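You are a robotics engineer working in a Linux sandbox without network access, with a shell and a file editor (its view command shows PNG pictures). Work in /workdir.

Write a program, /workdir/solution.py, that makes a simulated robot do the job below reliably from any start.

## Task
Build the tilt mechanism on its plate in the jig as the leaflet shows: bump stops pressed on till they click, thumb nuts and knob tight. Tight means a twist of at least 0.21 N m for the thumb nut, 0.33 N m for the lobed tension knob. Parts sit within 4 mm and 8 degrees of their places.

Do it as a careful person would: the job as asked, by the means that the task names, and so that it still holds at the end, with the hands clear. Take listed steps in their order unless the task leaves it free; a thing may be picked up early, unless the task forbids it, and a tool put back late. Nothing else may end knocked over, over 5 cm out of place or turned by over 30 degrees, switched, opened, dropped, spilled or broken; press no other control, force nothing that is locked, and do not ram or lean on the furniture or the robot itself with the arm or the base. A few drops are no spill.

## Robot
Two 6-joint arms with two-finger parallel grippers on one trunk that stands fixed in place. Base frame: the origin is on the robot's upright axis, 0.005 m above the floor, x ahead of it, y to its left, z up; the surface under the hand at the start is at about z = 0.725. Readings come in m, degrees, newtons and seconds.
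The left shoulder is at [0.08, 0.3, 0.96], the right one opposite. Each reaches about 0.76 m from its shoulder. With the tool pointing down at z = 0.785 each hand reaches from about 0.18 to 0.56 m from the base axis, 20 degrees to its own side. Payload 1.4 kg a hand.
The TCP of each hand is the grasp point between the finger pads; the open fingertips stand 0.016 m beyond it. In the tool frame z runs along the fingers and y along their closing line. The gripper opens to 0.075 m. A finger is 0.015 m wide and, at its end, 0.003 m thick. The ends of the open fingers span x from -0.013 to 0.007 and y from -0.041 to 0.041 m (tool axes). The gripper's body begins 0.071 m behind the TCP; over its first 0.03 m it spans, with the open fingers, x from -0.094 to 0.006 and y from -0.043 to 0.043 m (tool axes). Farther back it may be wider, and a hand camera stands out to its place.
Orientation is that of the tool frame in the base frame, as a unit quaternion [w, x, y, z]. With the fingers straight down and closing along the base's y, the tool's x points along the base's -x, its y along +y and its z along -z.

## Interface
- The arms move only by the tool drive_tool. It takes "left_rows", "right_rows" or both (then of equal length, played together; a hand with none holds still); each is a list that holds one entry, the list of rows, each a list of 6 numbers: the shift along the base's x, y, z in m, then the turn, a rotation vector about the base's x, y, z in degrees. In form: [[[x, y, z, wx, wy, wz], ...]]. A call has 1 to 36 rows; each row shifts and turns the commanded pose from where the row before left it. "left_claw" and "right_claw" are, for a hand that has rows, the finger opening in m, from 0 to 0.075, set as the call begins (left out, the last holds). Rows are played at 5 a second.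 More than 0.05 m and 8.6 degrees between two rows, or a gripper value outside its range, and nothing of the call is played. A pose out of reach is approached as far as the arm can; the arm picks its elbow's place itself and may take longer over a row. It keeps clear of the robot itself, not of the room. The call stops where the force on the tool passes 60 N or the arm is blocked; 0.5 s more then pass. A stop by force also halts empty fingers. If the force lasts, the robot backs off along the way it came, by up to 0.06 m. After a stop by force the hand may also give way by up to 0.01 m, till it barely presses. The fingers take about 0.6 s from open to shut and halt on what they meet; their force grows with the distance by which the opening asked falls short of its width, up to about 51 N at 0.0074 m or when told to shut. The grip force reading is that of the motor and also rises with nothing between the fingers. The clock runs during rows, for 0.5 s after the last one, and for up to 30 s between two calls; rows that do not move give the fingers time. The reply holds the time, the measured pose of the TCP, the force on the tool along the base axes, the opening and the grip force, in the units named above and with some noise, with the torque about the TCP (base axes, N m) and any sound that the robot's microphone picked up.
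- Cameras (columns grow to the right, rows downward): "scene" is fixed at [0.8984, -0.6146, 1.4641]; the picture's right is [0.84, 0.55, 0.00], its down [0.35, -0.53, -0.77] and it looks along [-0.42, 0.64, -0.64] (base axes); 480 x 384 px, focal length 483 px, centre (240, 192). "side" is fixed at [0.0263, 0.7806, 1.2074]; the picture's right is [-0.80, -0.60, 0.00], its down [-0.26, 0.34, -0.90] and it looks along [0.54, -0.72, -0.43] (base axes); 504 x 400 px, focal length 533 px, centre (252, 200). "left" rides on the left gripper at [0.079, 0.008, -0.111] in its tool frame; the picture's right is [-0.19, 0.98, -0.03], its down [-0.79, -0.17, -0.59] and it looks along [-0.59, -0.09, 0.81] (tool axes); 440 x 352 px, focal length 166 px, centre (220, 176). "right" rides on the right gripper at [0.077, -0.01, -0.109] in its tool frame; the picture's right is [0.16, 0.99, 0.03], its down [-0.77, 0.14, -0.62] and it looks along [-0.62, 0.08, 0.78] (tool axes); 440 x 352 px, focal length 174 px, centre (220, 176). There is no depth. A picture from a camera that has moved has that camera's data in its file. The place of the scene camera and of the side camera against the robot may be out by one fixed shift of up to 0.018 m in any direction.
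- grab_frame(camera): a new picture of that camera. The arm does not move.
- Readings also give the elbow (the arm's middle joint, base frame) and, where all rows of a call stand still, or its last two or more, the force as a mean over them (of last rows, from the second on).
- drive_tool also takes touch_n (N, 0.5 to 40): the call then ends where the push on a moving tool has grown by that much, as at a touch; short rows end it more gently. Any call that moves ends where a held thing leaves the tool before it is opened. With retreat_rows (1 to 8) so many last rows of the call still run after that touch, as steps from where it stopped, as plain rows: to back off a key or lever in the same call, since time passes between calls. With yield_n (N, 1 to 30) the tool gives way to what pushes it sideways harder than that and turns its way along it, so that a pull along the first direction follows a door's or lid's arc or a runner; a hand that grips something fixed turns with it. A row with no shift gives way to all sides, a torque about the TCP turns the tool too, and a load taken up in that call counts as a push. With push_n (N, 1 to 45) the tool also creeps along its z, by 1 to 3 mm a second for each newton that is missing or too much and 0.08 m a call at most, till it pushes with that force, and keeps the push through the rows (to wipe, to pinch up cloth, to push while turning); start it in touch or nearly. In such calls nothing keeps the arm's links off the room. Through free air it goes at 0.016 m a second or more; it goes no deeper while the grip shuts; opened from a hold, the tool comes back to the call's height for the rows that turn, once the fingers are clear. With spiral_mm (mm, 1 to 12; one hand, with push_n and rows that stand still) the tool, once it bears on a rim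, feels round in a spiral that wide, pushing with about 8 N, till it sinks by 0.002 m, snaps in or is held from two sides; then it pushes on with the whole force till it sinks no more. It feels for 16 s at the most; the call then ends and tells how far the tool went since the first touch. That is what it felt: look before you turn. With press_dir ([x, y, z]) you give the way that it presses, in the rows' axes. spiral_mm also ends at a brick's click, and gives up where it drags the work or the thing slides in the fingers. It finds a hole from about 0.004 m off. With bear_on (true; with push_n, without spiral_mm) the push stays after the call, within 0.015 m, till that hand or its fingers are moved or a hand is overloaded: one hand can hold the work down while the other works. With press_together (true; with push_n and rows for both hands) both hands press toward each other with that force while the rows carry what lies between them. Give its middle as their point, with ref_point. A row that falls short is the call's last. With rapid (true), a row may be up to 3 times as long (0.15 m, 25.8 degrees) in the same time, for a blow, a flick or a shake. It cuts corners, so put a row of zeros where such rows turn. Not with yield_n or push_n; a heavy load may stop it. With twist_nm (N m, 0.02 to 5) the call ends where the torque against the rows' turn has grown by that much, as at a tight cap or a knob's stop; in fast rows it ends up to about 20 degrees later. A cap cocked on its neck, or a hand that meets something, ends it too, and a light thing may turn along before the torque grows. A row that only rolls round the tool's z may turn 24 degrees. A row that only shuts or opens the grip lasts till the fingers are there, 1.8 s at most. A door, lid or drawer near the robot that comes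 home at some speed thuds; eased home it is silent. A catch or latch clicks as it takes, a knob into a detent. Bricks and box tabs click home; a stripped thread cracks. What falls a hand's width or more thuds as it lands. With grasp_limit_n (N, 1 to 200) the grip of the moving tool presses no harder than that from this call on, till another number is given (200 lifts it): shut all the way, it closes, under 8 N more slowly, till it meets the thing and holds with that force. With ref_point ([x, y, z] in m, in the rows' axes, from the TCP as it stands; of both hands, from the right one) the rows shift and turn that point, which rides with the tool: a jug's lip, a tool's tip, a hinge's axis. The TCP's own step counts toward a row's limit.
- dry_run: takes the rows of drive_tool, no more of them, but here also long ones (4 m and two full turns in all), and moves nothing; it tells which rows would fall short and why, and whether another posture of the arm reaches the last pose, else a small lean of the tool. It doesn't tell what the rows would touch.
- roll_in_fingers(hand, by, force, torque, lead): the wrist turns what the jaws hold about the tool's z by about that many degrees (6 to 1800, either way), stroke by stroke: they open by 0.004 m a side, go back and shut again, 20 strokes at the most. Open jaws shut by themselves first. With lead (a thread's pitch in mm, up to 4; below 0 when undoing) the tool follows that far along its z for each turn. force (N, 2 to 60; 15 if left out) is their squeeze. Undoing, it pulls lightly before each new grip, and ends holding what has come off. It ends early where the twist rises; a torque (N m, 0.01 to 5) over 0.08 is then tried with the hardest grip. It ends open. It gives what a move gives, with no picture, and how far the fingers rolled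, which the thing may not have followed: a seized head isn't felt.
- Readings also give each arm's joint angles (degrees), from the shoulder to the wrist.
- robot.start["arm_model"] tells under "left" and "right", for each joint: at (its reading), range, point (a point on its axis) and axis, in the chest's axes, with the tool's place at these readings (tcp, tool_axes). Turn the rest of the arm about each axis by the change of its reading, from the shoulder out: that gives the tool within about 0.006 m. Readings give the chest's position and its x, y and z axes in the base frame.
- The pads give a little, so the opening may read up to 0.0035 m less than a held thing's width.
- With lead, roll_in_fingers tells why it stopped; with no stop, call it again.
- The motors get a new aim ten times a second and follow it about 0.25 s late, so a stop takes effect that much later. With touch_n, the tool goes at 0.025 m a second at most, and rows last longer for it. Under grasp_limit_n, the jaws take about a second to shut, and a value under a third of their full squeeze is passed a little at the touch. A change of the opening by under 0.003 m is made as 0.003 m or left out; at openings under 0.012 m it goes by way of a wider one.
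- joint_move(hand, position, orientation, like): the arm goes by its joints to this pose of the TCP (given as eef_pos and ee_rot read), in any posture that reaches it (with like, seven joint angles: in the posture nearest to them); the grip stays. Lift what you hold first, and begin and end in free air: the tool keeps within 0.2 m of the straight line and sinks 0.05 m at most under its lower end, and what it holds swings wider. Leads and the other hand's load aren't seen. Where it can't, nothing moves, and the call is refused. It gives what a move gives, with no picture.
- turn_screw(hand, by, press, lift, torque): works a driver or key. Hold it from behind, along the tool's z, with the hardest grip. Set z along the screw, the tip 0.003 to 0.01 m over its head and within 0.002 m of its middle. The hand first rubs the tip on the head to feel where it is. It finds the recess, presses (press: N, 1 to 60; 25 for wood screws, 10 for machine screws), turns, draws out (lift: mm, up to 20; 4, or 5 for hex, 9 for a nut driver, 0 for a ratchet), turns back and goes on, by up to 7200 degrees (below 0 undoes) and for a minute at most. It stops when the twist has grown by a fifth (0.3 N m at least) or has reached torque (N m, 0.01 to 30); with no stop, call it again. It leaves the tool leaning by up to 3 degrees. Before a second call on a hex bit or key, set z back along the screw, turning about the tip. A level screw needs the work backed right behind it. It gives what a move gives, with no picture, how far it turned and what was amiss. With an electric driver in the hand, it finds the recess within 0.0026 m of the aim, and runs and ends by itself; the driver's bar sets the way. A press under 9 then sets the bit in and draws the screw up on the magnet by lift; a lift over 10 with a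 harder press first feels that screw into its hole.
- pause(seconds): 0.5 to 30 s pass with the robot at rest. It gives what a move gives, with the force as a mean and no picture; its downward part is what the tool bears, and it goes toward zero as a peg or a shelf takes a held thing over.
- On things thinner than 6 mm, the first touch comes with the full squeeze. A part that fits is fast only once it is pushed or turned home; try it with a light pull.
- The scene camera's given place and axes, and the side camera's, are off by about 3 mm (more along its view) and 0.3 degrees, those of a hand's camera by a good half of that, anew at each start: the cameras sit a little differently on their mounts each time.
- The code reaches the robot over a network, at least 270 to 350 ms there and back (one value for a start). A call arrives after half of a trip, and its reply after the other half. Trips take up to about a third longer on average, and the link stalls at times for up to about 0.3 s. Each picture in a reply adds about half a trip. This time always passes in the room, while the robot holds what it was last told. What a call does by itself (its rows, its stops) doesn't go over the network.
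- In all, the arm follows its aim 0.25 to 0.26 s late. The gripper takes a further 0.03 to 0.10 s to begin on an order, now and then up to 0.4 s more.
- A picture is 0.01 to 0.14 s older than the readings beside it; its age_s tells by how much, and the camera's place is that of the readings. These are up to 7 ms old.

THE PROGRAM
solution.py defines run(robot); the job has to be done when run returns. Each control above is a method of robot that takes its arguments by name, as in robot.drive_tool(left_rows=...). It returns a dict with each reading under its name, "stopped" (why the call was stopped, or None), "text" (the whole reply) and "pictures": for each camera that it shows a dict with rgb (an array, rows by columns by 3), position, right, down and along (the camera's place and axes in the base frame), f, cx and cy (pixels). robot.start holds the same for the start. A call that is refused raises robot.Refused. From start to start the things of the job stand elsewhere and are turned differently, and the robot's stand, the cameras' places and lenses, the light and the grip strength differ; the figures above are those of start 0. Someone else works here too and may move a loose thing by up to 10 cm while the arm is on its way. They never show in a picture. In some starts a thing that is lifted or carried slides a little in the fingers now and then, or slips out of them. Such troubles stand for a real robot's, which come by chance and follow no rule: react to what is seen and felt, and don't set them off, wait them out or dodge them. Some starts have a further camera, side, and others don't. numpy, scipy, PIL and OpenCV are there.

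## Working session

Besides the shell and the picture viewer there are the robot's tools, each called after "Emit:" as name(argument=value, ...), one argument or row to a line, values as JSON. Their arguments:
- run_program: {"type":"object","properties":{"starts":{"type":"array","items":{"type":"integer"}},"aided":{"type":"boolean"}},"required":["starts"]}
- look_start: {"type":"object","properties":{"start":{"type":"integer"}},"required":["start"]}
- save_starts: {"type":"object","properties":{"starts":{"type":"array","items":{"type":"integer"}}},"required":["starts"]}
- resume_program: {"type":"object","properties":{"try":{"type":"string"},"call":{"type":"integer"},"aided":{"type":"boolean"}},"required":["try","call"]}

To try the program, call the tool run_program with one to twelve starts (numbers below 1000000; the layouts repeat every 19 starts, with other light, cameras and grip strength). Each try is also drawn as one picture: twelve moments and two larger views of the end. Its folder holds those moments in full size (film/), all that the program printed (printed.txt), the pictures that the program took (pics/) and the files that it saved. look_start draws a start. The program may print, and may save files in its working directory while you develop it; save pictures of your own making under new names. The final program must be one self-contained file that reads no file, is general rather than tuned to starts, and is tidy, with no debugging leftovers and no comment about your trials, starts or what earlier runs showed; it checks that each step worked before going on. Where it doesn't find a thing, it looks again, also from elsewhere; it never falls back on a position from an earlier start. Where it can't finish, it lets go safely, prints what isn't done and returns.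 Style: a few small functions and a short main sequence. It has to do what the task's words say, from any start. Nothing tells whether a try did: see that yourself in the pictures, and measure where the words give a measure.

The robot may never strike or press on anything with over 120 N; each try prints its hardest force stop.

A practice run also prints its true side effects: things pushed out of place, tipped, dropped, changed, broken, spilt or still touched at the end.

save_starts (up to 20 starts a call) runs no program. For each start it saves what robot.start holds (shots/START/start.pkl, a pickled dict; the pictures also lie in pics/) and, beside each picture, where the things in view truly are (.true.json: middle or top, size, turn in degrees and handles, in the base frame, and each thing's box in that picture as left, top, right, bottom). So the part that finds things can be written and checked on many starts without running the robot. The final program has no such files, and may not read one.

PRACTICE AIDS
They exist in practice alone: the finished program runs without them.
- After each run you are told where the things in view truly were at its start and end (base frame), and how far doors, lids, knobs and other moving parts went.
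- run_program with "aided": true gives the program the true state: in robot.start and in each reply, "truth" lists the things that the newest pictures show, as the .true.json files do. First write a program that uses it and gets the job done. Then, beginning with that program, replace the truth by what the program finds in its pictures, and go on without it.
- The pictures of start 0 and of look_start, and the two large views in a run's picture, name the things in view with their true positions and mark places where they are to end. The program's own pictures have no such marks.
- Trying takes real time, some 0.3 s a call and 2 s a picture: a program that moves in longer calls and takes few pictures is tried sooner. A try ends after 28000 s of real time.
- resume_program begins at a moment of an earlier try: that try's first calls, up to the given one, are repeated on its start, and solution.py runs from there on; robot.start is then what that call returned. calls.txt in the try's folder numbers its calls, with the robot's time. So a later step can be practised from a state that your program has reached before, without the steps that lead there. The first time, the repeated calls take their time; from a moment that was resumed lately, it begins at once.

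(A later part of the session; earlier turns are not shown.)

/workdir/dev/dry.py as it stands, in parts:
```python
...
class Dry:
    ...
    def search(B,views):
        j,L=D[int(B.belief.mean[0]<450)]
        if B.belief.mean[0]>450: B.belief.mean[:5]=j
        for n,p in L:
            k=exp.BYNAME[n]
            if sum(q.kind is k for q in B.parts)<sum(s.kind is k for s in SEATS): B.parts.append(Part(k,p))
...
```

View /workdir/tmp/a.png

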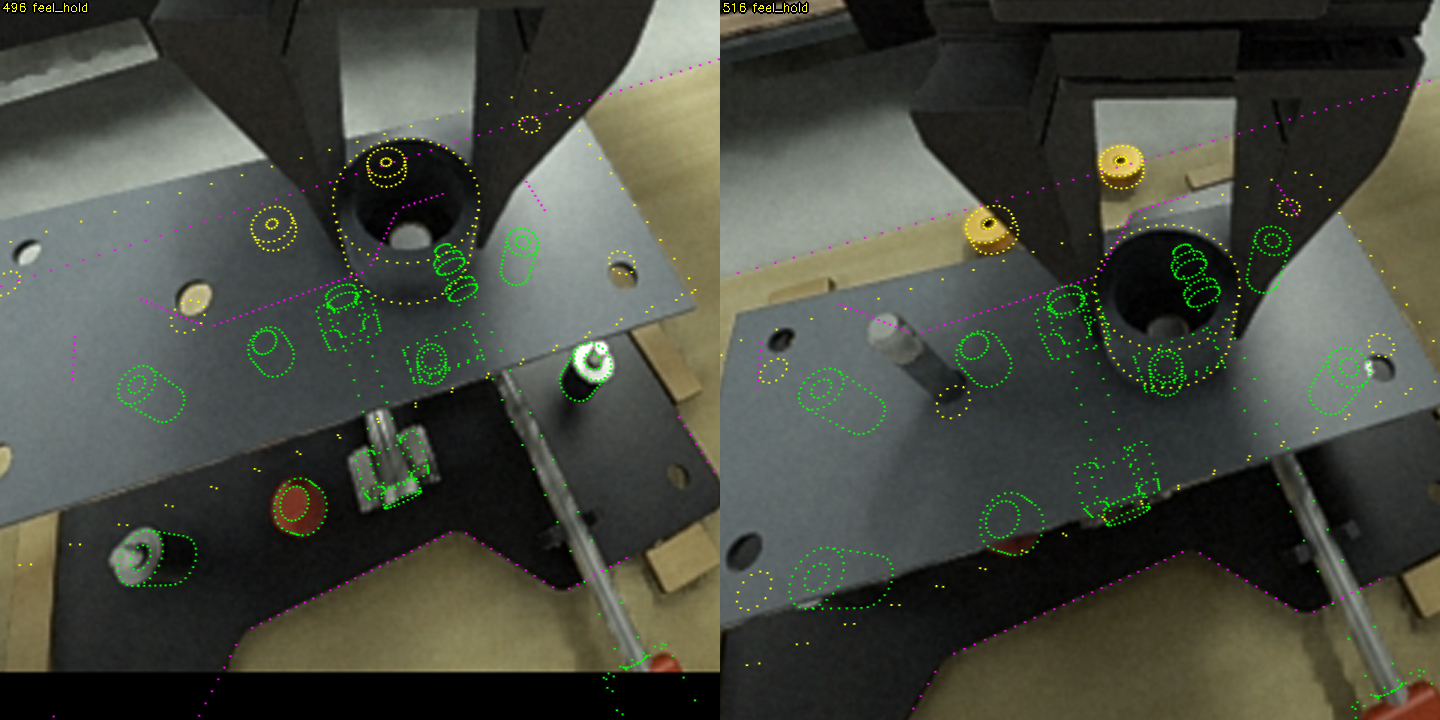

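```bash
cd /workdir; W=170 dev/lg 019_start28 245 377 '> take|> insert|let_go|cross|glide|go [0-9]|land|look|< move_part|found' | cut -d' ' -f2,4- | cut -c1-140 | head -44; echo;  W=170 dev/lg 019_start24 1205 1262 '> take|> insert|let_go|cross|glide|go [0-9]|land|look|< move_part|found|FAILED' | cut -d' ' -f2,4- | cut -c1-140 | head -34; echo; W=170 dev/lg 019_start32 813 830 '> take|> insert|let_go|< move_part|found' | cut -d' ' -f2,4- | cut -c1-160; M=1 dev/cr 019_start28 h 30 6 245-300
```

```text
245 < locate (0.84 [161.2 194.9 -0.5] t0.4)
245 < confirms True
245 jig [398.93 -1.87 747.81 -6.78 0.93]
245 > fit Seat(bump stop [30 -32 4])
245 > move_part stop[-49.2 216.5 10.7] t1 h-6 s0.74 Seat(bump stop [30 -32 4])
245 < plan (Way(left c0.9 w16 at[-50 216 19] lean4 hd24 ->[30 -32 4] t0) True)
247 < locate (0.62 [-49.2 216.6 -0.2] t0.6)
253 hold moved [-1 0 0.1 0 -0.7 0]
254 > slide_on left Seat(bump stop [30 -32 4]) [30 -32 4] t0.0
256 hold moved [0 0 0 0 0 0]
260 l press6/0 7r [30.4 -32.5 33.9] err [0.1 -0.7 0.8 0.2 0.1 0] F [-2 2 3] gap 10.5 part [30.3 -32.4 13.4] t0.2 
261 l press10/0 9r [30.9 -32.9 33.6] err [0.4 -1.3 0.5 -0.5 -0.2 0] F [0 0 2] gap 10.5 part [30.9 -33.1 13.2] t0.6 
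266 l press6/3 36r [36.7 -36.6 33] err [6.1 -4.6 0 -0.7 -1.2 0.2] F [6 -5 2] gap 10.5 part [37.1 -36.8 12.6] t1.4 
267 l press10/0 9r [36.1 -36.1 33.4] err [5.4 -4.2 0.5 -0.7 -1 0.3] F [-8 6 1] gap 10.5 part [36.4 -36.3 13] t1.3 
273 l press6/5 36r [32.1 -41.5 25.7] err [1.6 -9.5 -7.3 -1.8 -0.6 0] F [10 -9 -3] gap 10.5 part [32.3 -42.2 5.3] t1.9 
274 l press10/0 9r [32.4 -40.8 23.7] err [1.9 -8.9 -9.2 -1.6 -0.6 0.2] F [-6 2 -1] gap 10.5 part [32.6 -41.4 3.3] t1.7 
276 hold moved [-0.2 0 -0.5 0 -0.3 0]
281 l press6/0 7r [31 -29.8 34.1] err [0.8 1.4 1.6 0.1 0 0.2] F [2 -1 2] gap 10.5 part [31.1 -29.8 14.2] t0.1 
282 l press10/0 9r [31.3 -31 35.9] err [0.8 0 3.3 0.1 -0.2 0.1] F [-4 4 2] gap 10.5 part [31.5 -30.9 15.9] t0.3 
287 l press6/3 36r [31.5 -36.3 33.5] err [1.4 -3.8 1 -0.9 -0.6 0.1] F [-8 6 3] gap 10.5 part [31.7 -36.6 13.5] t1.1 
288 l press10/0 9r [28.6 -32.4 35.7] err [-1.5 -0.1 3.2 -0.1 0 0.3] F [-7 6 1] gap 10.5 part [28.7 -32.5 15.8] t0.1 
294 l press6/5 36r [34.4 -37.1 32.2] err [4.4 -4.6 -0.3 -1.1 -1 0.3] F [-2 2 2] gap 10.5 part [34.7 -37.4 12.2] t1.5 
295 l press10/0 9r [35.7 -36.8 33.1] err [5.6 -4.4 0.6 -1.2 -1 0.1] F [9 -9 1] gap 10.5 part [36 -37.2 13.1] t1.5 
297 hold moved [0 0 0 0 0 0]
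300 l press6/0 7r [29.4 -30.5 32.6] err [-0.3 0.2 0.1 -0.2 0.3 0] F [8 -7 2] gap 10.5 part [29.3 -30.6 12.7] t0.3 
301 l press10/0 9r [30.4 -28.5 33] err [0.5 2 0.3 0.3 0.4 0.1] F [-3 3 2] gap 10.5 part [30.4 -28.4 13] t0.5 
307 l press6/3 36r [30.6 -33.8 32.9] err [2.1 -2.4 0.4 -0.3 -0.4 0.2] F [11 -8 2] gap 10.5 part [30.8 -33.9 12.9] t0.5 
308 l press10/0 9r [30.8 -32.2 32.3] err [2.2 -0.9 -0.2 -0.3 -0.4 0.2] F [-6 4 1] gap 10.5 part [31 -32.3 12.3] t0.5 
314 l press6/5 36r [30.5 -34.7 32.6] err [2 -3.2 0.1 -0.7 -0.3 0] F [-8 6 2] gap 10.5 part [30.7 -34.9 12.6] t0.7 
315 l press10/0 9r [27.4 -32.3 33.6] err [-1.1 -0.8 1.1 -0.2 0 0.2] F [-3 3 2] gap 10.5 part [27.5 -32.3 13.7] t0.2 
317 hold moved [-0.1 0 -1 0 -0.1 0]
322 l press6/0 7r [29.2 -31.1 32.6] err [-1.7 0 1.1 -0.2 -0.1 0] F [2 -2 2] gap 10.5 part [29.4 -31.1 13.7] t0.2 
323 l press10/0 9r [30.1 -30.1 33.4] err [-0.7 1.1 1.9 0.2 0.4 0.3] F [3 -2 3] gap 10.5 part [30.1 -30 14.4] t0.4 
327 l press6/3 36r [31.4 -39.6 31.7] err [2 -6 0.2 -1.6 -0.9 0.3] F [8 -6 1] gap 10.5 part [31.8 -40.1 12.7] t1.8 
328 l press10/0 9r [32.3 -38.6 31.5] err [2.9 -5.1 0 -1.7 -0.9 0.2] F [0 -1 2] gap 10.5 part [32.7 -39.2 12.6] t1.9 
334 l press6/5 36r [34.1 -38.6 31.8] err [2.7 -7.6 0.3 -1.8 -1.1 -0.1] F [8 -7 2] gap 10.5 part [34.6 -39.2 12.8] t2.1 
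335 l press10/0 9r [35.8 -35.9 32.7] err [4.4 -4.9 1.2 -1.1 -0.9 0.2] F [8 -8 2] gap 10.5 part [36.2 -36.2 13.7] t1.4 
336 ! FAILED slide_on the bump stop does not go on
336 ! FAILED insert the bump stop does not go on
336 > put_back Way(left c0.9 w16 at[-50 216 19] lean4 hd24 ->[30 -32 4] t0)
342 > move_part stop[-48.2 216.8 12.3] t2 h-6 s0.62 Seat(bump stop [30 -32 4])
342 < plan (Way(left c0.6 w16 at[-48 217 21] lean4 hd-96 ->[30 -32 4] t0) True)
344 < locate (0.63 [-47.5 216 -0.2] t1.3)
349 hold moved [-1.5 0 0.2 0 0.2 0]

3039 Seat(thrust disc [0 -32 78]) seen 0.48 [0.2 0 1.1 1.3 6.9 -0.5]
3039 fit Seat(tension knob [0 -32 86])
3039 move_part knob[323.3 -186.9 9.7] t91 h27 s0.80 Seat(tension knob [0 -32 86])
3039 plan (Way(right c3.9 w48 at[314 -191 15] lean46 hd27 ->[-75 -185 23] t93) False)
3049 locate (0.73 [315.5 -194.1 10.7] t89.6)
3049 move_part knob[329.5 -186.3 10.8] t90 h29 s0.73 Seat(tension knob [0 -32 86])
3049 plan (Way(right c6.4 w48 at[320 -191 16] lean49 hd29 ->[-75 -185 23] t94) False)
3058 locate (1.00 [309.2 -192.6 11.2] t89.0)
3058 move_part knob[324.1 -186.8 11.4] t89 h21 s1.00 Seat(tension knob [0 -32 86])
3058 plan (Way(right c7.9 w48 at[314 -189 17] lean47 hd21 ->[-75 -185 23] t93) False)
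3066 locate (1.09 [309.2 -192.9 11.9] t89.9)
3074 moved [0.1 0.1 -0.6 0.6 -0.1 -0.6]
3078 set_aside Way(right c7.9 w48 at[314 -189 17] lean47 hd21 ->[-75 -185 23] t93)
3083 moved [-0.3 0.3 -0.5 0.5 0.7 -0.7]
3095 locate (0.88 [-76.3 -185.9 22.6] t90.2)
3095 move_part knob[-83.3 -171.5 22.5] t90 h116 s0.88 Seat(tension knob [0 -32 86])
3095 plan (Way(right c2.7 w48 at[-88 -163 29] lean-40 hd-244 ->[-80 -186 0] t2) False)
3105 locate (0.63 [-77.6 -188.2 21.9] t92.8)
3105 move_part knob[-81.7 -172.8 21.1] t93 h105 s0.63 Seat(tension knob [0 -32 86])
3105 plan (Way(left c4.2 w48 at[-85 -162 26] lean58 hd-75 ->[-67 -170 1] t7) False)
3120 locate (0.77 [-78 -189.8 22.4] t90.9)
3120 move_part knob[-82 -174.2 22.1] t91 h104 s0.77 Seat(tension knob [0 -32 86])
3120 plan (Way(right c5.0 w48 at[-86 -166 28] lean-42 hd-256 ->[-80 -289 1] t3) False)
3135 locate (0.72 [-77.8 -188.2 21.5] t92.8)
3144 moved [-0.5 0.1 -0.1 0 -0.1 0.1]
3148 set_aside Way(right c5.0 w48 at[-86 -166 28] lean-42 hd-256 ->[-80 -289 1] t3)
3155 moved [-0.3 0 0.1 0.1 -0.6 0]
3167 locate (0.75 [-79.9 -287.6 0.1] t0.6)
3167 move_part knob[-79.8 -287.7 16.1] t1 h-32 s0.75 Seat(tension knob [0 -32 86])
3167 plan (Way(right c0.1 w43 at[-80 -288 19] lean-1 hd28 ->[0 -32 86] t0) True)
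3173 locate (0.82 [-80.3 -286.8 -0.3] t0.3)
3184 moved [-0.1 0 0 0 -0.2 0.2]
3188 start_thread right Seat(tension knob [0 -32 86]) 

813 look 141 [-0.49 -0.06 0.29 -0.02 -0.1 0.03]
813 FITTED Seat(thumb nut [28 88 38]) seen 0.52 [0.6 0.5 -0.2 1.9 -1.8 1]
813 > fit Seat(thumb nut [-28 88 38])
813 > move_part nut[-94.4 -336.4 6.6] t1 h3 s0.77 Seat(thumb nut [-28 88 38])
813 < plan (Way(right c0.9 w22 at[-95 -334 19] lean16 hd-72 ->[-80 145 0] t3) False)
814 l cross 13r [-211.3 418.1 196.2] err [0.9 -0.4 -0.3 0.4 -0.2 -0.1] F [2 0 1] gap 46.0 
815 r glide 16r [-88.3 -337.5 64.2] err [6.7 -3.1 5.1 -1.1 -1.4 0.1] F [-2 1 0] gap 46.0 
816 look 51 [-0.15 0.31 -0.28 0.02 0.16 0.14]
816 < locate (0.67 [-94.6 -336.6 -0.2] t0.7)
817 r glide 10r [-91.5 -335.8 27] err [3.7 -1.2 1.9 -0.4 -0.5 -0.1] F [1 0 -0] gap 46.0 
818 look 51 [-0.03 -0.4 -0.1 0 0.09 -0.01]
819 r glide 7r [-93.6 -334.4 20.4] err [1.7 0.5 1.3 -0.2 -0.2 0.1] F [1 0 0] gap 46.0 
820 r glide 7r [-94.2 -334.7 19.5] err [1.1 0.2 0.4 -0.3 -0.3 0] F [2 0 0] gap 46.0 
821 r go 5r [-94.5 -334.7 19.4] err [0.7 0.2 0.2 -0.3 -0.2 -0.1] F [1 0 0] gap 20.1 
822 look 52 [0.21 -0.18 0.06 0.02 0.04 -0.11]
822 hold moved [0.4 0.1 -0.1 0 0.4 0]
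823 r glide 11r [-92.9 -335.7 45.3] err [1.7 -0.8 1 -0.2 -0.1 -0.1] F [0 1 -0] gap 20.1 part [-92.2 -337.3 25.4] t0.4 
823 > set_aside Way(right c0.9 w22 at[-95 -334 19] lean16 hd-72 ->[-80 145 0] t3)
824 r glide 29r [1.3 -180.5 87] err [82.5 -323.2 51.9 -0.5 5.7 -83.4] F [-1 -1 2] gap 0.0 part [2.7 -180.5 67] t2.3 stopped in row 8 (right hand): the held thin
824 ! FAILED set_aside the right hand did not get through
824 > put_back Way(right c0.9 w22 at[-95 -334 19] lean16 hd-72 ->[-80 145 0] t3)
825 r go 1r [0 -181.6 86.7] err [-1.3 -1.1 0.8 0.2 -0.3 -0.1] F [6 2 -2] gap 0.0 
826 r go 3r [-0.4 -181.4 86.9] err [-1.7 -0.8 1 0 -0.1 -0.1] F [-1 0 -1] gap 29.9 
827 r land 9r [0.1 -182.3 111.5] err [-1.3 -1.8 -0.5 0 -0.3 -0.2] F [-6 -1 0] gap 29.9 
828 r go 1r [-1.4 -181.5 125.6] err [-2.7 -1 -1.4 0 -0.1 0] F [1 0 -1] gap 45.6 
828 > survey 
```

View /workdir/tmp/a.png

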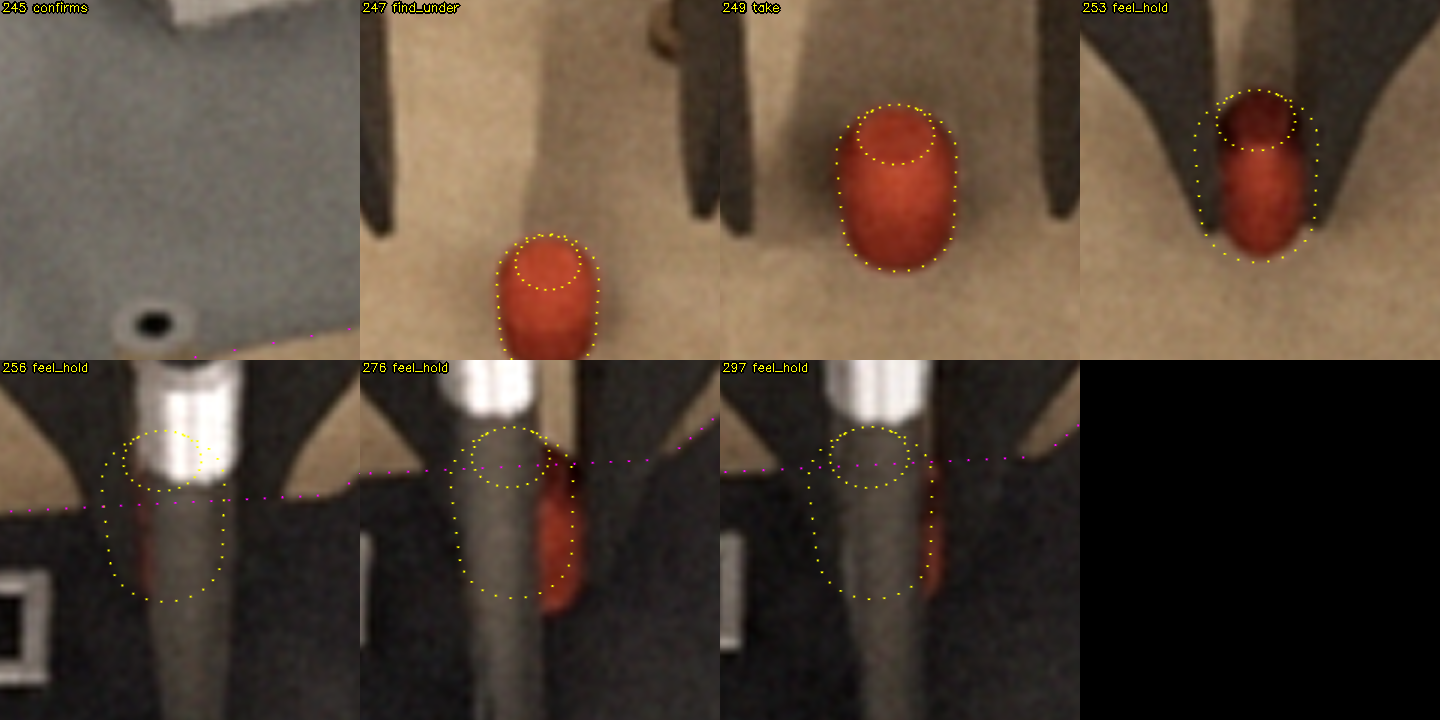

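```bash
cd /workdir; dev/pk 019 | cut -c1-200; dev/pk 016 | cut -c1-200; W=170 dev/lg 019_start28 349 377 '> take|> insert|let_go|cross|< move_part|found' | cut -d' ' -f2,4- | cut -c1-150 | head -20
```

```text
bump stop 111111119311119999999999999991111 ['28@254', '28@350', '52@288', '52@379', '52@469', '52@562', '52@648', '52@740', '52@829', '52@919', '52@1004', '52@1093', '52@1187', '52@1274', '52@1368', 
saddle bush 1113111111121111 ['21@294'] | off: ['6.2/1 s0.57 20@286', '5.1/2 s0.53 20@327', '5.2/7 s0.51 21@320', '4.2/2 s0.61 23@298', '5.7/0 s0.51 23@336', '4.1/4 s0.67 24@269', '3.9/2 s0.56 24@312'
pivot pin 11111111 [] | off: ['0.6/11 s0.35 20@349', '0.7/10 s0.43 54@404']
small spring 11111321 ['32@511'] | off: ['1.7/9 s0.43 24@360', '1.9/10 s0.34 28@491', '2.6/8 s0.51 32@535']
height lever rod 11111111 [] | off: ['2.8/1 s0.62 20@410', '2.9/0 s0.63 28@512']
spacer sleeve 12111111111112111111211111111111 [] | off: ['4.5/2 s0.37 20@513', '3.4/3 s0.37 23@490', '3.3/2 s0.50 28@689']
mechanism cover 1113911112 ['24@494', '24@555'] | off: []
thumb nut 111119711111111111211221112111111 ['21@631', '21@763'] | off: ['2.5/12 s0.55 21@1099', '1.8/7 s0.60 28@1226', '2.6/20 s0.65 32@985']
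tension spring 1111111 [] | off: ['2.6/3 s0.33 20@957']
thrust disc 1111111 [] | off: ['1.6/20 s0.68 20@980', '2.9/22 s0.71 23@953', '1.1/7 s0.48 24@1205', '1.8/21 s0.53 28@1275', '2.4/21 s0.59 53@1006', '2.2/21 s0.60 54@1042']
tension knob 1111211 [] | off: []
bump stop 111111111141111211111211 ['25@207'] | off: ['3.4/3 s0.18 22@292', '2.5/0 s0.58 23@387', '2.6/6 s0.13 29@322', '1.4/9 s0.51 30@260', '3.2/2 s0.19 32@331']
saddle bush 11111121111311111112 ['27@344'] | off: ['5.8/3 s0.63 19@507', '3.8/2 s0.65 22@338', '7.0/2 s0.62 22@380', '4.3/0 s0.58 23@408', '3.6/6 s0.59 23@430', '3.1/2 s0.67 25@301', '5.6/3 s0.66 25@
pivot pin 1111111111 [] | off: ['2.2/7 s0.34 23@452', '2.9/2 s0.43 29@436', '3.1/1 s0.53 32@624']
small spring 7121113111 ['19@558', '29@447'] | off: ['1.9/8 s0.40 22@425', '1.8/8 s0.45 23@480', '1.7/10 s0.49 25@391', '1.5/11 s0.27 29@472', '1.5/7 s0.03 32@647', '1.6/10 s0.48 37@387']
height lever rod 1111111111 [] | off: ['1.7/12 s0.29 26@543', '1.3/7 s0.26 29@494', '2.6/3 s0.63 32@667']
spacer sleeve 1111111111111211211111112111111112121111 [] | off: ['2.6/3 s0.58 22@542', '3.5/7 s0.42 25@470', '3.6/1 s0.65 26@656', '2.7/1 s0.51 27@481', '3.4/5 s0.13 27@506', '3.8/2 s0.32 27@560', '2
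mechanism cover 99111112111 ['19@745', '19@1027'] | off: []
thumb nut 111111111991912111111111121111111111111111 ['23@792', '23@922', '23@1250'] | off: ['1.8/9 s0.49 26@805', '1.3/12 s0.61 26@1156', '1.6/14 s0.57 27@882', '1.8/8 s0.62 27@1089', '1.7/15 s0.62 3
tension spring 111211111 [] | off: ['3.7/2 s0.49 23@1527', '3.6/3 s0.50 30@992', '2.6/5 s0.47 32@1279']
thrust disc 111111111 [] | off: ['3.1/21 s0.70 22@1078', '2.9/21 s0.74 23@1553', '1.5/24 s0.48 25@972', '1.8/21 s0.70 26@1212', '2.5/21 s0.71 27@1142', '2.5/20 s0.74 32@1303']
tension knob 12211111 [] | off: []
349 look 81 [-0.1 0.75 0.34 0.06 0.01 0.08]
349 hold moved [-1.5 0 0.2 0 0.2 0]
350 l glide 11r [-46 217.7 45.1] err [0.6 -0.5 -1.4 -0.1 0.1 0] F [0 0 0] gap 10.6 part [-46.3 214.6 23.5] t1.0 
350 > slide_on left Seat(bump stop [30 -32 4]) [30 -32 4] t0.0
351 l glide 23r [26 -31.5 47.3] err [-1.3 0.6 -0.4 0.1 0.2 -0.3] F [3 -1 -0] gap 10.6 part [28.7 -31.4 25.6] t0.2 
352 look 137 [0.79 2.01 0.54 0.06 0.01 0]
352 hold moved [0.1 0 0.5 0 0.2 0]
353 l glide 7r [27.4 -32.4 41.9] err [0.1 -0.4 1.7 0 -0.1 0.2] F [0 0 0] gap 10.6 part [30.1 -32.3 19.8] t0.1 
354 l glide 7r [26.8 -31.8 39.8] err [-0.5 0.2 -0.3 0 -0.1 0] F [2 -2 -0] gap 10.6 part [29.6 -31.8 17.7] t0.1 
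355 l land 8r [28.7 -33.7 35.8] err [1.4 -1.6 1.1 -0.1 -0.2 0.3] F [7 -6 -1] gap 10.6 part [31.4 -33.6 13.6] t0.2 
356 l press6/0 7r [27.1 -34.2 35] err [-0.1 -2.1 0.3 -0.1 -0.1 0.1] F [9 -8 0] gap 10.6 part [29.8 -34.2 12.8] t0.1 
357 l press10/0 9r [27.3 -33.2 34.1] err [0.1 -0.9 -0.5 0 -0.1 0.3] F [-9 7 2] gap 10.6 part [30 -33.2 11.9] t0.1 
358 l go 1r [24.2 -32.2 41.5] err [-3.1 -0.2 -3.6 0.3 0.5 0.2] F [-6 5 -1] gap 10.6 part [26.7 -32.1 19.3] t0.6 
359 l glide 7r [28.8 -33 41.6] err [1.5 -1 1.4 0 -0.1 0.3] F [-3 2 1] gap 10.6 part [31.5 -33 19.4] t0.1 
360 l glide 7r [28.9 -32.6 40.9] err [1.6 -0.6 0.8 0 -0.2 -0.2] F [0 0 0] gap 10.6 part [31.7 -32.6 18.8] t0.2 
361 l glide 7r [28.4 -31.8 39.1] err [1.1 0.3 -1 0.2 0 0.2] F [-9 8 0] gap 10.6 part [31.1 -31.6 17] t0.2 
362 l land 8r [24.5 -31.8 34.4] err [-2.8 0.2 -0.2 -0.1 0.2 -0.1] F [-9 8 0] gap 10.6 part [27.1 -31.9 12.2] t0.3 
363 l press6/3 36r [29 -35 34.4] err [1.8 -2.8 -0.2 -0.7 -0.7 -0.2] F [9 -7 2] gap 10.6 part [32 -35.2 12.3] t1.0 
364 l press10/0 9r [29.2 -34.4 34.4] err [2 -2.3 -0.2 -0.7 -0.7 0] F [4 -3 3] gap 10.6 part [32.1 -34.7 12.3] t1.0 
365 l go 1r [23.9 -31.3 43.8] err [-3.4 0.8 -1.4 0.2 0.4 0] F [9 -7 -1] gap 10.6 part [26.5 -31.2 21.6] t0.4 
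```

```bash
cd /workdir; cat > tmp/sg.py <<'E'
import glob,re
for d in sorted(glob.glob('runs/01[569]_*')):
    if d.endswith('019_start52'): lim=400
    else: lim=1e9
    on=False
    for l in open(d+'/log.txt'):
        if '> slide_on' in l and 'bump' in l and int(l.split()[0])<lim: on=True;out=[d[5:],l.split()[0]];last=None
        elif on and ('> let_go' in l or 'FAILED' in l): on=False;print(' '.join(out))
        elif on:
            m=re.search(r'[lr] (\w+).*gap ([\d.]+) .*part \[(.*?)\]',l)
            if m:
                g=float(m.group(2));z=float(m.group(3).split()[2])
                if last is None or abs(g-last)>0.5: out.append('g%.1f@%.0f'%(g,z))
                last=g
                if m.group(1).startswith('press6'): out.append('p')
                if 'snap' in l: out.append('SNAP'+m.group(1)[5:])
E
python3 tmp/sg.py | cut -c1-110
```

```text
015_start1 403 g14.0@23 p p p p p p p p p p p p
015_start1 496 g13.8@21 p p p p p
015_start12 271 g14.9@24 p p p p
015_start12 324 g14.9@28 p p p
015_start13 281 g12.4@28 p p p g14.6@6 p SNAP10
015_start13 318 g14.8@28 p SNAP10
015_start2 220 g12.0@26 g14.9@5 p SNAP15
015_start2 245 g14.7@28 p SNAP22
015_start5 218 g15.0@24 p
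015_start5 252 g15.0@26 p p SNAP22
015_start9 347 g9.5@26 p p g14.3@12 p SNAP6
015_start9 380 g14.3@26 p SNAP6
016_start19 332 g14.6@26 p
016_start19 364 g14.6@28 p
016_start19 412 g14.8@28 p
016_start19 461 g14.6@25 p
016_start22 278 g12.4@27 g14.2@14 p SNAP6
016_start22 301 g14.6@26 p SNAP6
016_start23 234 g14.9@29 p
016_start23 293 g14.9@26 p SNAP22
016_start23 317 g14.9@26 p
016_start23 365 g14.9@27 p
016_start25 207 g9.6@27 p p p p g14.9@1 SNAP10
016_start25 259 g14.7@26 p SNAP10
016_start26 285 g14.6@24 p SNAP6
016_start26 307 g14.7@25 p SNAP6
016_start27 245 g14.7@24 p SNAP6
016_start27 268 g14.7@25 p p SNAP22
016_start29 308 g13.4@26 g14.6@4 p SNAP6
016_start29 333 g14.9@28 p SNAP6
016_start30 223 g11.9@22 g14.1@14 g14.7@4 p SNAP6
016_start30 246 g14.7@26 p SNAP22
016_start32 317 g14.9@25 p SNAP6
016_start32 340 g14.6@30 p p SNAP10
016_start37 235 g11.3@26 g14.7@5 p
016_start37 266 g14.7@26 p
019_start20 229 g15.0@26 p SNAP6
019_start20 251 g15.0@27 p SNAP10
019_start21 225 g9.6@27 g14.6@14 p SNAP10
019_start21 246 g15.0@25 p SNAP6
019_start23 231 g14.9@26 p SNAP6
019_start23 253 g14.9@26 p
019_start24 207 g14.8@23 p SNAP6
019_start24 232 g14.8@27 p SNAP6
019_start28 254 g10.5@26 p p p p p p p p p p p p
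019_start28 350 g10.6@26 p p g14.9@3 p SNAP6
019_start28 385 g14.7@24 p SNAP22
019_start32 310 g14.9@24 p SNAP10
019_start32 332 g14.9@26 p SNAP6
019_start52 265 g14.8@24 p SNAP10
019_start52 288 g11.4@27 p p p p p p p p p p p p
019_start52 379 g11.4@28 p p p p p p p p p p p p
019_start53 188 g9.3@26 g13.8@9 p g14.4@5 SNAP22
019_start53 212 g14.4@26 p SNAP10
019_start54 285 g14.7@26 p SNAP15
019_start54 307 g14.7@27 p SNAP10
```

```bash
cd /workdir; W=170 dev/lg 019_start28 247 400 | grep -E " look " | cut -c1-80 | tr '\n' ';'; echo; M=1 dev/cr 019_start28 0,0,4 150 2 256 276 ; cat src/c_view.py
```

```text
 247 525 look 112 [-1.34 -1.22 0.52 0.02 0.03 0.08]; 249 528 look 61 [-0.6 -0.58 0.42 0.01 0.03 -0.06]; 253 536 look 67 [-0.13 -0.48 0.23 -0.01 0.02 0.01]; 256 543 look 134 [-1.97 -1.41 -0.46 0.06 0.16 -0.39]; 276 597 look 133 [-2.51 -2.68 -0.32 0.01 0.21 -0.43]; 297 653 look 128 [-1.51 -2.87 -0.93 0.04 0.23 -0.5]; 317 706 look 131 [-0.22 1.63 -0.03 0.06 0.06 0.12]; 344 780 look 106 [-1.38 -0.68 0.53 0.15 0.03 0.22]; 346 784 look 72 [-0.42 -0.09 0.37 0.03 0.01 0.04]; 349 789 look 81 [-0.1 0.75 0.34 0.06 0.01 0.08]; 352 798 look 137 [0.79 2.01 0.54 0.06 0.01 0]; 377 861 look 133 [0.1 -0.55 -0.56 0.08 0.13 -0.25]; 379 867 look 65 [-0.47 0.35 0.19 -0.04 0 0]; 381 870 look 56 [0.42 0.4 0.24 -0.04 0 -0.1]; 384 875 look 50 [-0.04 -0.11 -0.05 -0.03 0.03 -0.01]; 387 887 look 91 [0.52 0.5 0.56 0.09 0.01 0.03];
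from b_belief import *
# ---------------------------------------------------------------- pictures and the jig in them

PLATE_TOP, TABLE = 4, -12
BOARD = np.array([(180., -400), (180, 400), (-120, 400), (-120, -400)])
PLATE = np.array([(85., -120), (85, -92), (56, -60), (56, 20), (85, 46.3), (85, 120)])
PLATE = np.r_[PLATE, PLATE[::-1] * [-1, 1]]
PLATE_EDGES = {1: (.08, .92), 2: (.04, .96), 3: (.08, .92), 4: (.04, .36), 5: (.06, .18), 11: (.06, .18)}


def camera_pose(picture):
    pose = shift(1000 * np.array(picture["position"]))
    axes = np.array([picture["right"], picture["down"], picture["along"]]).T
    pose[:3, :3] = Rotation.from_matrix(axes).as_matrix()
    return pose


class View:
    """A picture with its camera's pose in the jig's frame; free marks what the hand doesn't hide."""

    def __init__(self, picture, pose):
        self.pixels = np.array(picture["rgb"], np.uint8)
        self.focal, self.centre = picture["f"], np.array([picture["cx"], picture["cy"]]) - 0.5
        self.pose = pose
        self.free = np.pad(np.ones(np.subtract(self.pixels.shape[:2], 4), np.uint8), 2)

    @property
    def rgb(self):
        return np.float32(self.pixels)

    def depth(self, points):
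        return (points - place_of(self.pose)) @ self.pose[:3, 2]

    def project(self, points):
        local = (points - place_of(self.pose)) @ self.pose[:3, :3]
        return self.focal * local[..., :2] / np.maximum(local[..., 2:], 1) + self.centre

    def without(self, solids):
        """The same view, but blind where these solids are."""
        view = copy(self)
        view.free = self.free.copy()
        for corners in (solid.reshape(-1, 3) for solid in solids if self.depth(solid).max() > 10):
            hull = cv2.convexHull(self.project(corners).clip(-4000, 4000).round().astype(np.int32))
            cv2.fillConvexPoly(view.free, hull, 0)
            cv2.polylines(view.free, [hull], True, 0, 3)
        return view

    def shows(self, pixels):
        return sample(self.free, pixels, cv2.INTER_NEAREST) > 0

    def across(self, points, outward, along):
        """The unit normals in the picture of edges that run through these points."""
        pixels = self.project(points)
        normals = unit(self.project(points + along) - pixels)[..., ::-1] * [1, -1]
        return normals * np.sign(np.sum((self.project(points + outward) - pixels) * normals, -1))[..., None]

    def slopes(self, points, normals):
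        """How many pixels each edge moves along its normal for a mm that its point moves."""
        local = (points - place_of(self.pose)) @ self.pose[:3, :3]
        back = -np.sum(normals * local[:, :2], 1) / local[:, 2]
        return (np.c_[normals, back] * self.focal / local[:, 2:]) @ self.pose[:3, :3].T


def sample(image, pixels, method=cv2.INTER_LINEAR):
    """The image's values at an array of pixel places."""
    flat = np.asarray(pixels, np.float32).reshape(-1, 2).clip(-4000, 4000)
    grid = np.resize(flat, (len(flat) // 256 + 1, 256, 2))
    values = cv2.remap(image, grid, None, method, borderMode=cv2.BORDER_REPLICATE)
    return values.reshape((-1,) + image.shape[2:])[:len(flat)].reshape(pixels.shape[:-1] + image.shape[2:])


def woodness(rgb):
    red, blue = rgb[..., 0], rgb[..., 2]
    return np.clip(5 * (red - blue) / (red + blue + 40), 0, 1)


def edge_profiles(image, pixels, normals, reach):
    """Offsets along the normals, and the height of the image's step at each of them."""
    pitch, blur = (0.5, 0.8) if reach < 6 else (1.0, 2.5)
    offsets = np.arange(-reach - 3 * blur, reach + 3 * blur + 0.01, pitch)
    line = pixels[:, None] + normals[:, None] * offsets[:, None]
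    aside = (normals[:, ::-1] * [1, -1])[:, None]
    values = sum(sample(image, line + k * aside, cv2.INTER_CUBIC) for k in (-1, 0, 1)) / 3
    return offsets, gaussian_filter1d(values, blur / pitch, axis=1, order=1) * 2.5 * blur / pitch


def strongest(offsets, steps, reach):
    """The offset and height of each profile's best step; the height is 0 where it has no peak."""
    best = np.where(np.abs(offsets) <= reach, steps * (1 - 0.3 * (offsets / reach) ** 2), -np.inf).argmax(1)
    before, peak, after = (steps[np.arange(len(best)), best + k] for k in (-1, 0, 1))
    between = np.clip(0.5 * (before - after) / np.minimum(before - 2 * peak + after, -1e-9), -1, 1)
    return offsets[best] + between * (offsets[1] - offsets[0]), peak * (peak >= np.maximum(before, after))


def jig_outline():
    """Points on the plate's and the board's outline: place, direction, and the height of the edge's foot."""
    pieces = [(BOARD[i], BOARD[(i + 1) % 4], (.01, .99), 0, -10.6, 8) for i in range(4)]
    for i, span in PLATE_EDGES.items():
        a, b = PLATE[i], PLATE[(i + 1) % 12]
        pieces += [(a, b, span, PLATE_TOP, 0, 3), (b * [-1, 1], a * [-1, 1], 1 - np.array(span), PLATE_TOP, 0, 3)]
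    rows = [[*(a + t * (b - a)), top, *unit(b - a), 0, foot] for a, b, span, top, foot, gap in pieces
            for t in np.linspace(*span, int(norm(b - a) * abs(span[1] - span[0]) / gap) + 1)]
    return np.split(np.array(rows), [3, 6], axis=1)


JIG_OUTLINE = jig_outline()


def jig_edges(view, reach):
    """The outline's points that show as edges: the points, the pixels found and their normals."""
    points, along, foot = JIG_OUTLINE
    outward, on_plate = np.cross(along, Z), points[:, 2] > 0
    facing = np.sum((place_of(view.pose) - points) * outward, 1) > 0
    points = np.where(facing[:, None], np.c_[points[:, :2], foot], points)
    pixels, normals = view.project(points), view.across(points, outward, along)
    keep = view.shows(pixels) & (view.depth(points) > 30)
    points, pixels, normals, on_plate = points[keep], pixels[keep], normals[keep], on_plate[keep]
    if len(points) < 10:
        return points, pixels, normals
    red, _, blue = cv2.split(view.rgb)
    layers = np.dstack([red / 100, (blue - red) / 50]) if reach < 6 else woodness(view.rgb)[..., None] * np.float32([1, -1])
    offsets, steps = edge_profiles(layers, pixels, normals, reach)
    offsets, heights = strongest(offsets, np.where(on_plate[:, None], steps[..., 0], steps[..., 1]), reach)
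    good = heights > 0.25
    return points[good], (pixels + normals * (offsets + 0.18)[:, None])[good], normals[good]


def track_jig(view, cover):
    """Move the view's pose till the jig's outline lies on its edges.

    Returns the picture's information on that pose and how many points agree.
    """
    expected, weight, agree = view.pose, np.zeros((6, 6)), 0
    doubt = np.sqrt(np.trace(cover[:3, :3]) + 9 * np.trace(cover[3:, 3:]))
    for reach in [r for r in (40, 30, 20, 12, 8) if r < 4 * doubt] + [5, 3, 2.5]:
        points, found, normals = jig_edges(view, reach)
        if len(points) < 10:
            return np.zeros((6, 6)), 0
        spread = max(reach / 6, 0.4)
        for _ in range(4):
            miss = np.sum((view.project(points) - found) * normals, 1)
            slopes = view.slopes(points, normals)
            slopes = np.c_[-slopes, np.radians(np.cross(slopes, points - place_of(view.pose)))]
            trust = 0.5 / (spread ** 2 + miss ** 2)
            weight = slopes.T @ (slopes * trust[:, None])
            pull = slopes.T @ (trust * miss) + inv(cover) @ step_between(expected, view.pose)
            view.pose = stepped(view.pose, -np.linalg.solve(weight + inv(cover), pull))
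        agree = np.sum(np.abs(miss) < 0.7)
    return weight, agree


def plan_points(xs, ys, height):
    """A level grid of points: rows run along x, columns along y."""
    return np.stack(np.broadcast_arrays(xs[:, None], ys[None, :], float(height)), -1)


def search_jig(view, reach):
    """Where the jig's pattern of wood fits best, as a pose in the frame that the view now has."""
    xs, ys = np.arange(-200 - reach, 261 + reach, 4.), np.arange(-480 - reach, 481 + reach, 4.)
    points = plan_points(xs, ys, 0)
    pixels = view.project(points)
    wood = (sample(woodness(view.rgb), pixels) - 0.4) * (view.shows(pixels) & (view.depth(points) > 30))
    fits = []
    for heading in np.arange(-24, 25, 2.):
        pattern = np.full((116, 241), -0.5, np.float32)
        for outline, value in ((BOARD, 1), (PLATE, -3)):
            corners = (outline @ turn(Z, heading)[:2, :2].T + [200, 480]) / 4
            cv2.fillPoly(pattern, [corners[:, ::-1].round().astype(np.int32)], value)
        _, score, _, (column, row) = cv2.minMaxLoc(cv2.matchTemplate(np.float32(wood), pattern, cv2.TM_CCORR))
        fits.append((score, 4 * row - reach, 4 * column - reach, heading))
    _, x, y, heading = max(fits)
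    return shift([x, y, 0]) @ turn(Z, heading)
```

View /workdir/tmp/a.png

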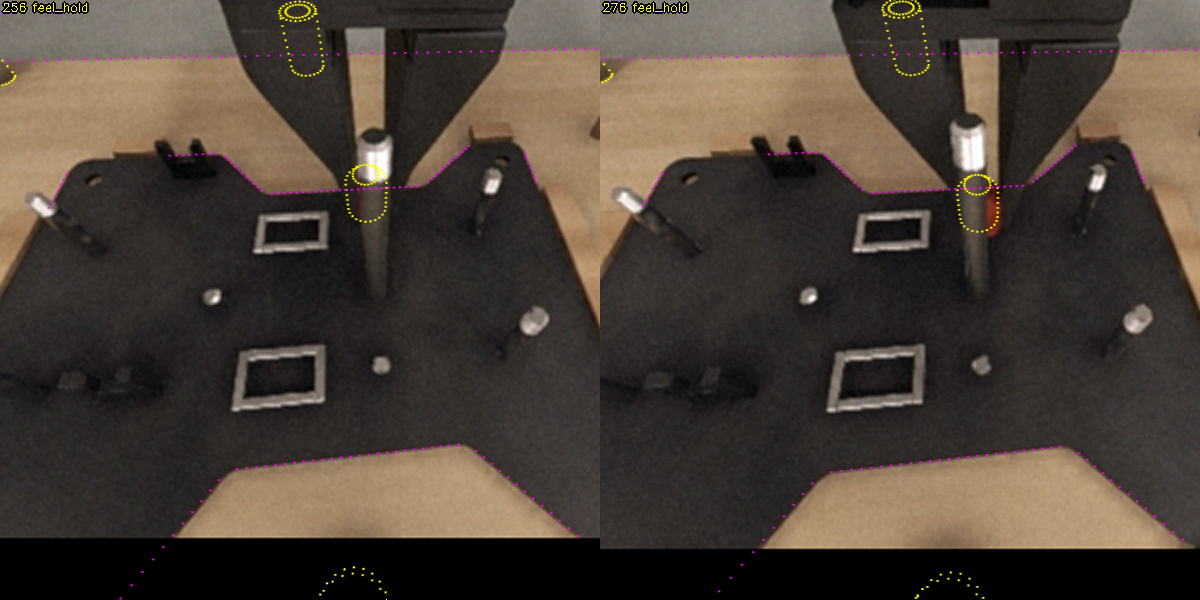

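```bash
cd /workdir; cat src/b_belief.py; sed -n 1,84p src/a_geometry.py
```

```text
from a_geometry import *
# ---------------------------------------------------------------- what the robot believes

class Belief:
    """Kalman filter over the jig's pose and size and over the errors of both arms' readings.

    The work is described in the jig's frame: origin under the plate's middle on the board's top,
    lengths as designed. The state is the jig's x, y, z, heading and size, then ARM_DOUBT for each arm.
    """
    ARM_DOUBT = np.array([
        [3, 3, 3, 0.3, 0.9, 0.3],  # the shoulder's pose
        [1.5, 1.5, 1.5, 2.5, 2.5, 2.5],  # joint offsets
        [0, 0.1, 0.06, 0.4, 0.4, 0],  # sag for each N m
        [0, 2.5, 2.5, 1, 0, 1],  # link lengths
        [1.5, 1.5, 2.2, 0.17, 0.17, 0.17],  # the camera's seat
        [0.12, 0.1, 0.1, 0.08, 0.1, 0.1]])  # play
    ARM = {"left": 5, "right": 41}

    def __init__(self):
        self.mean = np.r_[520, 0, 740, 0, 0.95, np.zeros(72)]
        self.cover = np.diag(np.r_[13, 13, 10, 1.5, 0.03, self.ARM_DOUBT.ravel(), self.ARM_DOUBT.ravel()] ** 2)

    @property
    def size(self):
        return self.mean[4]

    def to_base(self, pose):
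        return shift(self.mean[:3]) @ turn(Z, self.mean[3]) @ scaled(pose, self.size)

    def to_jig(self, pose):
        return scaled(turn(Z, -self.mean[3]) @ shift(-self.mean[:3]) @ pose, 1 / self.size)

    def errors(self, side):
        return self.mean[self.ARM[side]:][:36].reshape(6, 6)

    def tool(self, side, reading):
        """Where in the jig's frame a tool is that reads this pose."""
        base, offset, sag, stretch, _, play = self.errors(side)
        angles = joint_angles(side, reading)
        bent = link_poses(side, angles + offset + sag * gravity_torques(side, angles) + play, nudge(base), stretch)
        return self.to_jig(bent[-1] @ inv(link_poses(side, angles)[-1]) @ reading)

    def reading(self, side, pose):
        """What the tool reads when it is at this pose in the jig's frame."""
        reading = wanted = self.to_base(pose)
        for _ in range(4):
            reading = reading @ inv(self.to_base(self.tool(side, reading))) @ wanted
        return reading

    def seat(self, side, mount):
        """The camera's pose on its tool."""
        return scaled(mount @ nudge(self.errors(side)[4]), 1 / self.size)

    def expect(self, side, reading, mount):
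        """The camera's pose in the jig's frame, and how it changes with the state."""
        pose, slope = self.tool(side, reading) @ self.seat(side, mount), np.zeros((6, len(self.mean)))
        for i in np.r_[0:5, self.ARM[side] + np.flatnonzero(self.ARM_DOUBT)]:
            self.mean[i] += 1e-4
            slope[:, i] = step_between(pose, self.tool(side, reading) @ self.seat(side, mount)) / 1e-4
            self.mean[i] -= 1e-4
        return pose, slope

    def gain(self, slope, weight):
        return self.cover @ slope.T @ inv(np.eye(len(slope)) + weight @ slope @ self.cover @ slope.T) @ weight

    def narrow(self, gain, slope):
        self.cover = self.cover - gain @ slope @ self.cover
        self.cover = (self.cover + self.cover.T) / 2

    def learn(self, side, reading, mount, seen, weight):
        """Take in a camera pose found in a picture; weight is the picture's information on it."""
        prior = self.mean.copy()
        for _ in range(4):
            pose, slope = self.expect(side, reading, mount)
            miss, gain = step_between(pose, seen), self.gain(slope, weight)
            self.mean = prior + gain @ (miss + slope @ (self.mean - prior))
            if norm(miss) < 4:
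                break
        self.narrow(gain, slope)

    def learn_seat(self, side, mount, miss, weight):
        """Take in how far from their place the fingers show in the hand's own picture."""
        slope = np.zeros((3, len(self.mean)))
        slope[:, self.ARM[side] + 24:][:, :3] = -mount[:3, :3]
        gain = self.gain(slope, weight)
        self.mean = self.mean + gain @ miss
        self.narrow(gain, slope)

    def moved(self, side, change):
        """The play of each joint is forgotten as far as the arm has moved."""
        play = np.arange(30, 36) + self.ARM[side]
        keep = np.ones(len(self.mean))
        keep[play] = np.exp(-0.1 - (np.abs(change) + np.abs(change).mean()) / 10)
        self.mean = self.mean * keep
        self.cover = self.cover * np.outer(keep, keep)
        self.cover[play, play] += (1 - keep[play] ** 2) * self.ARM_DOUBT[5] ** 2

    def doubt_jig(self, amount):
        """The jig lies loose on the table and may have slid by about this much."""
        self.cover[[0, 1, 3], [0, 1, 3]] += (amount * np.array([1, 1, 0.25])) ** 2
"""Build the tilt mechanism in its jig with two arms and their hand cameras.

Lengths are in mm and angles in degrees. A pose is a 4 x 4 matrix in the base frame.
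"""
from collections import defaultdict, namedtuple
from copy import copy
from itertools import product

import cv2
import numpy as np
from scipy.ndimage import gaussian_filter1d
from scipy.spatial.transform import Rotation

inv, norm = np.linalg.inv, np.linalg.norm
X, Y, Z = np.eye(3)


class Failed(Exception):
    """A step did not work."""


# ---------------------------------------------------------------- poses

def shift(vector):
    vector = np.asarray(vector, float)
    pose = np.tile(np.eye(4), vector.shape[:-1] + (1, 1))
    pose[..., :3, 3] = vector
    return pose


def turn(axis, angle=1.0):
    vector = np.asarray(angle, float)[..., None] * axis
    pose = shift(0 * vector)
    matrix = Rotation.from_rotvec(vector.reshape(-1, 3), degrees=True).as_matrix()
    pose[..., :3, :3] = matrix.reshape(vector.shape + (3,))
    return pose


def place_of(pose):
    return pose[..., :3, 3]


def turn_of(pose):
    return Rotation.from_matrix(pose[..., :3, :3]).as_rotvec(degrees=True)


def tilt_of(pose):
    return np.degrees(np.arccos(np.clip(pose[..., 2, 2], -1, 1)))


def raised(pose, height):
    return shift(np.asarray(height, float)[..., None] * Z) @ pose


def scaled(pose, factor):
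    """The same pose in another unit of length."""
    return shift((factor - 1) * place_of(pose)) @ pose


def carry(pose, points):
    """Points given in a pose's own frame, as seen from outside it."""
    points = np.asarray(points, float)
    if pose.ndim == 2:
        return points @ pose[:3, :3].T + pose[:3, 3]
    return points @ np.swapaxes(pose[..., :3, :3], -1, -2) + pose[..., None, :3, 3]


def nudge(step):
    """The pose of a shift and a rotation vector, given as six numbers."""
    return shift(step[:3]) @ turn(np.asarray(step[3:], float))


def step_between(start, end):
    """The shift and the rotation vector, in base axes, from one pose to another."""
    return np.concatenate([place_of(end) - place_of(start), turn_of(end @ inv(start))], -1)


def stepped(pose, step):
    """The pose after such a step."""
    return shift(place_of(pose)) @ nudge(step) @ shift(-place_of(pose)) @ pose


def unit(vector):
    return vector / (norm(vector, axis=-1, keepdims=True) + 1e-12)
```

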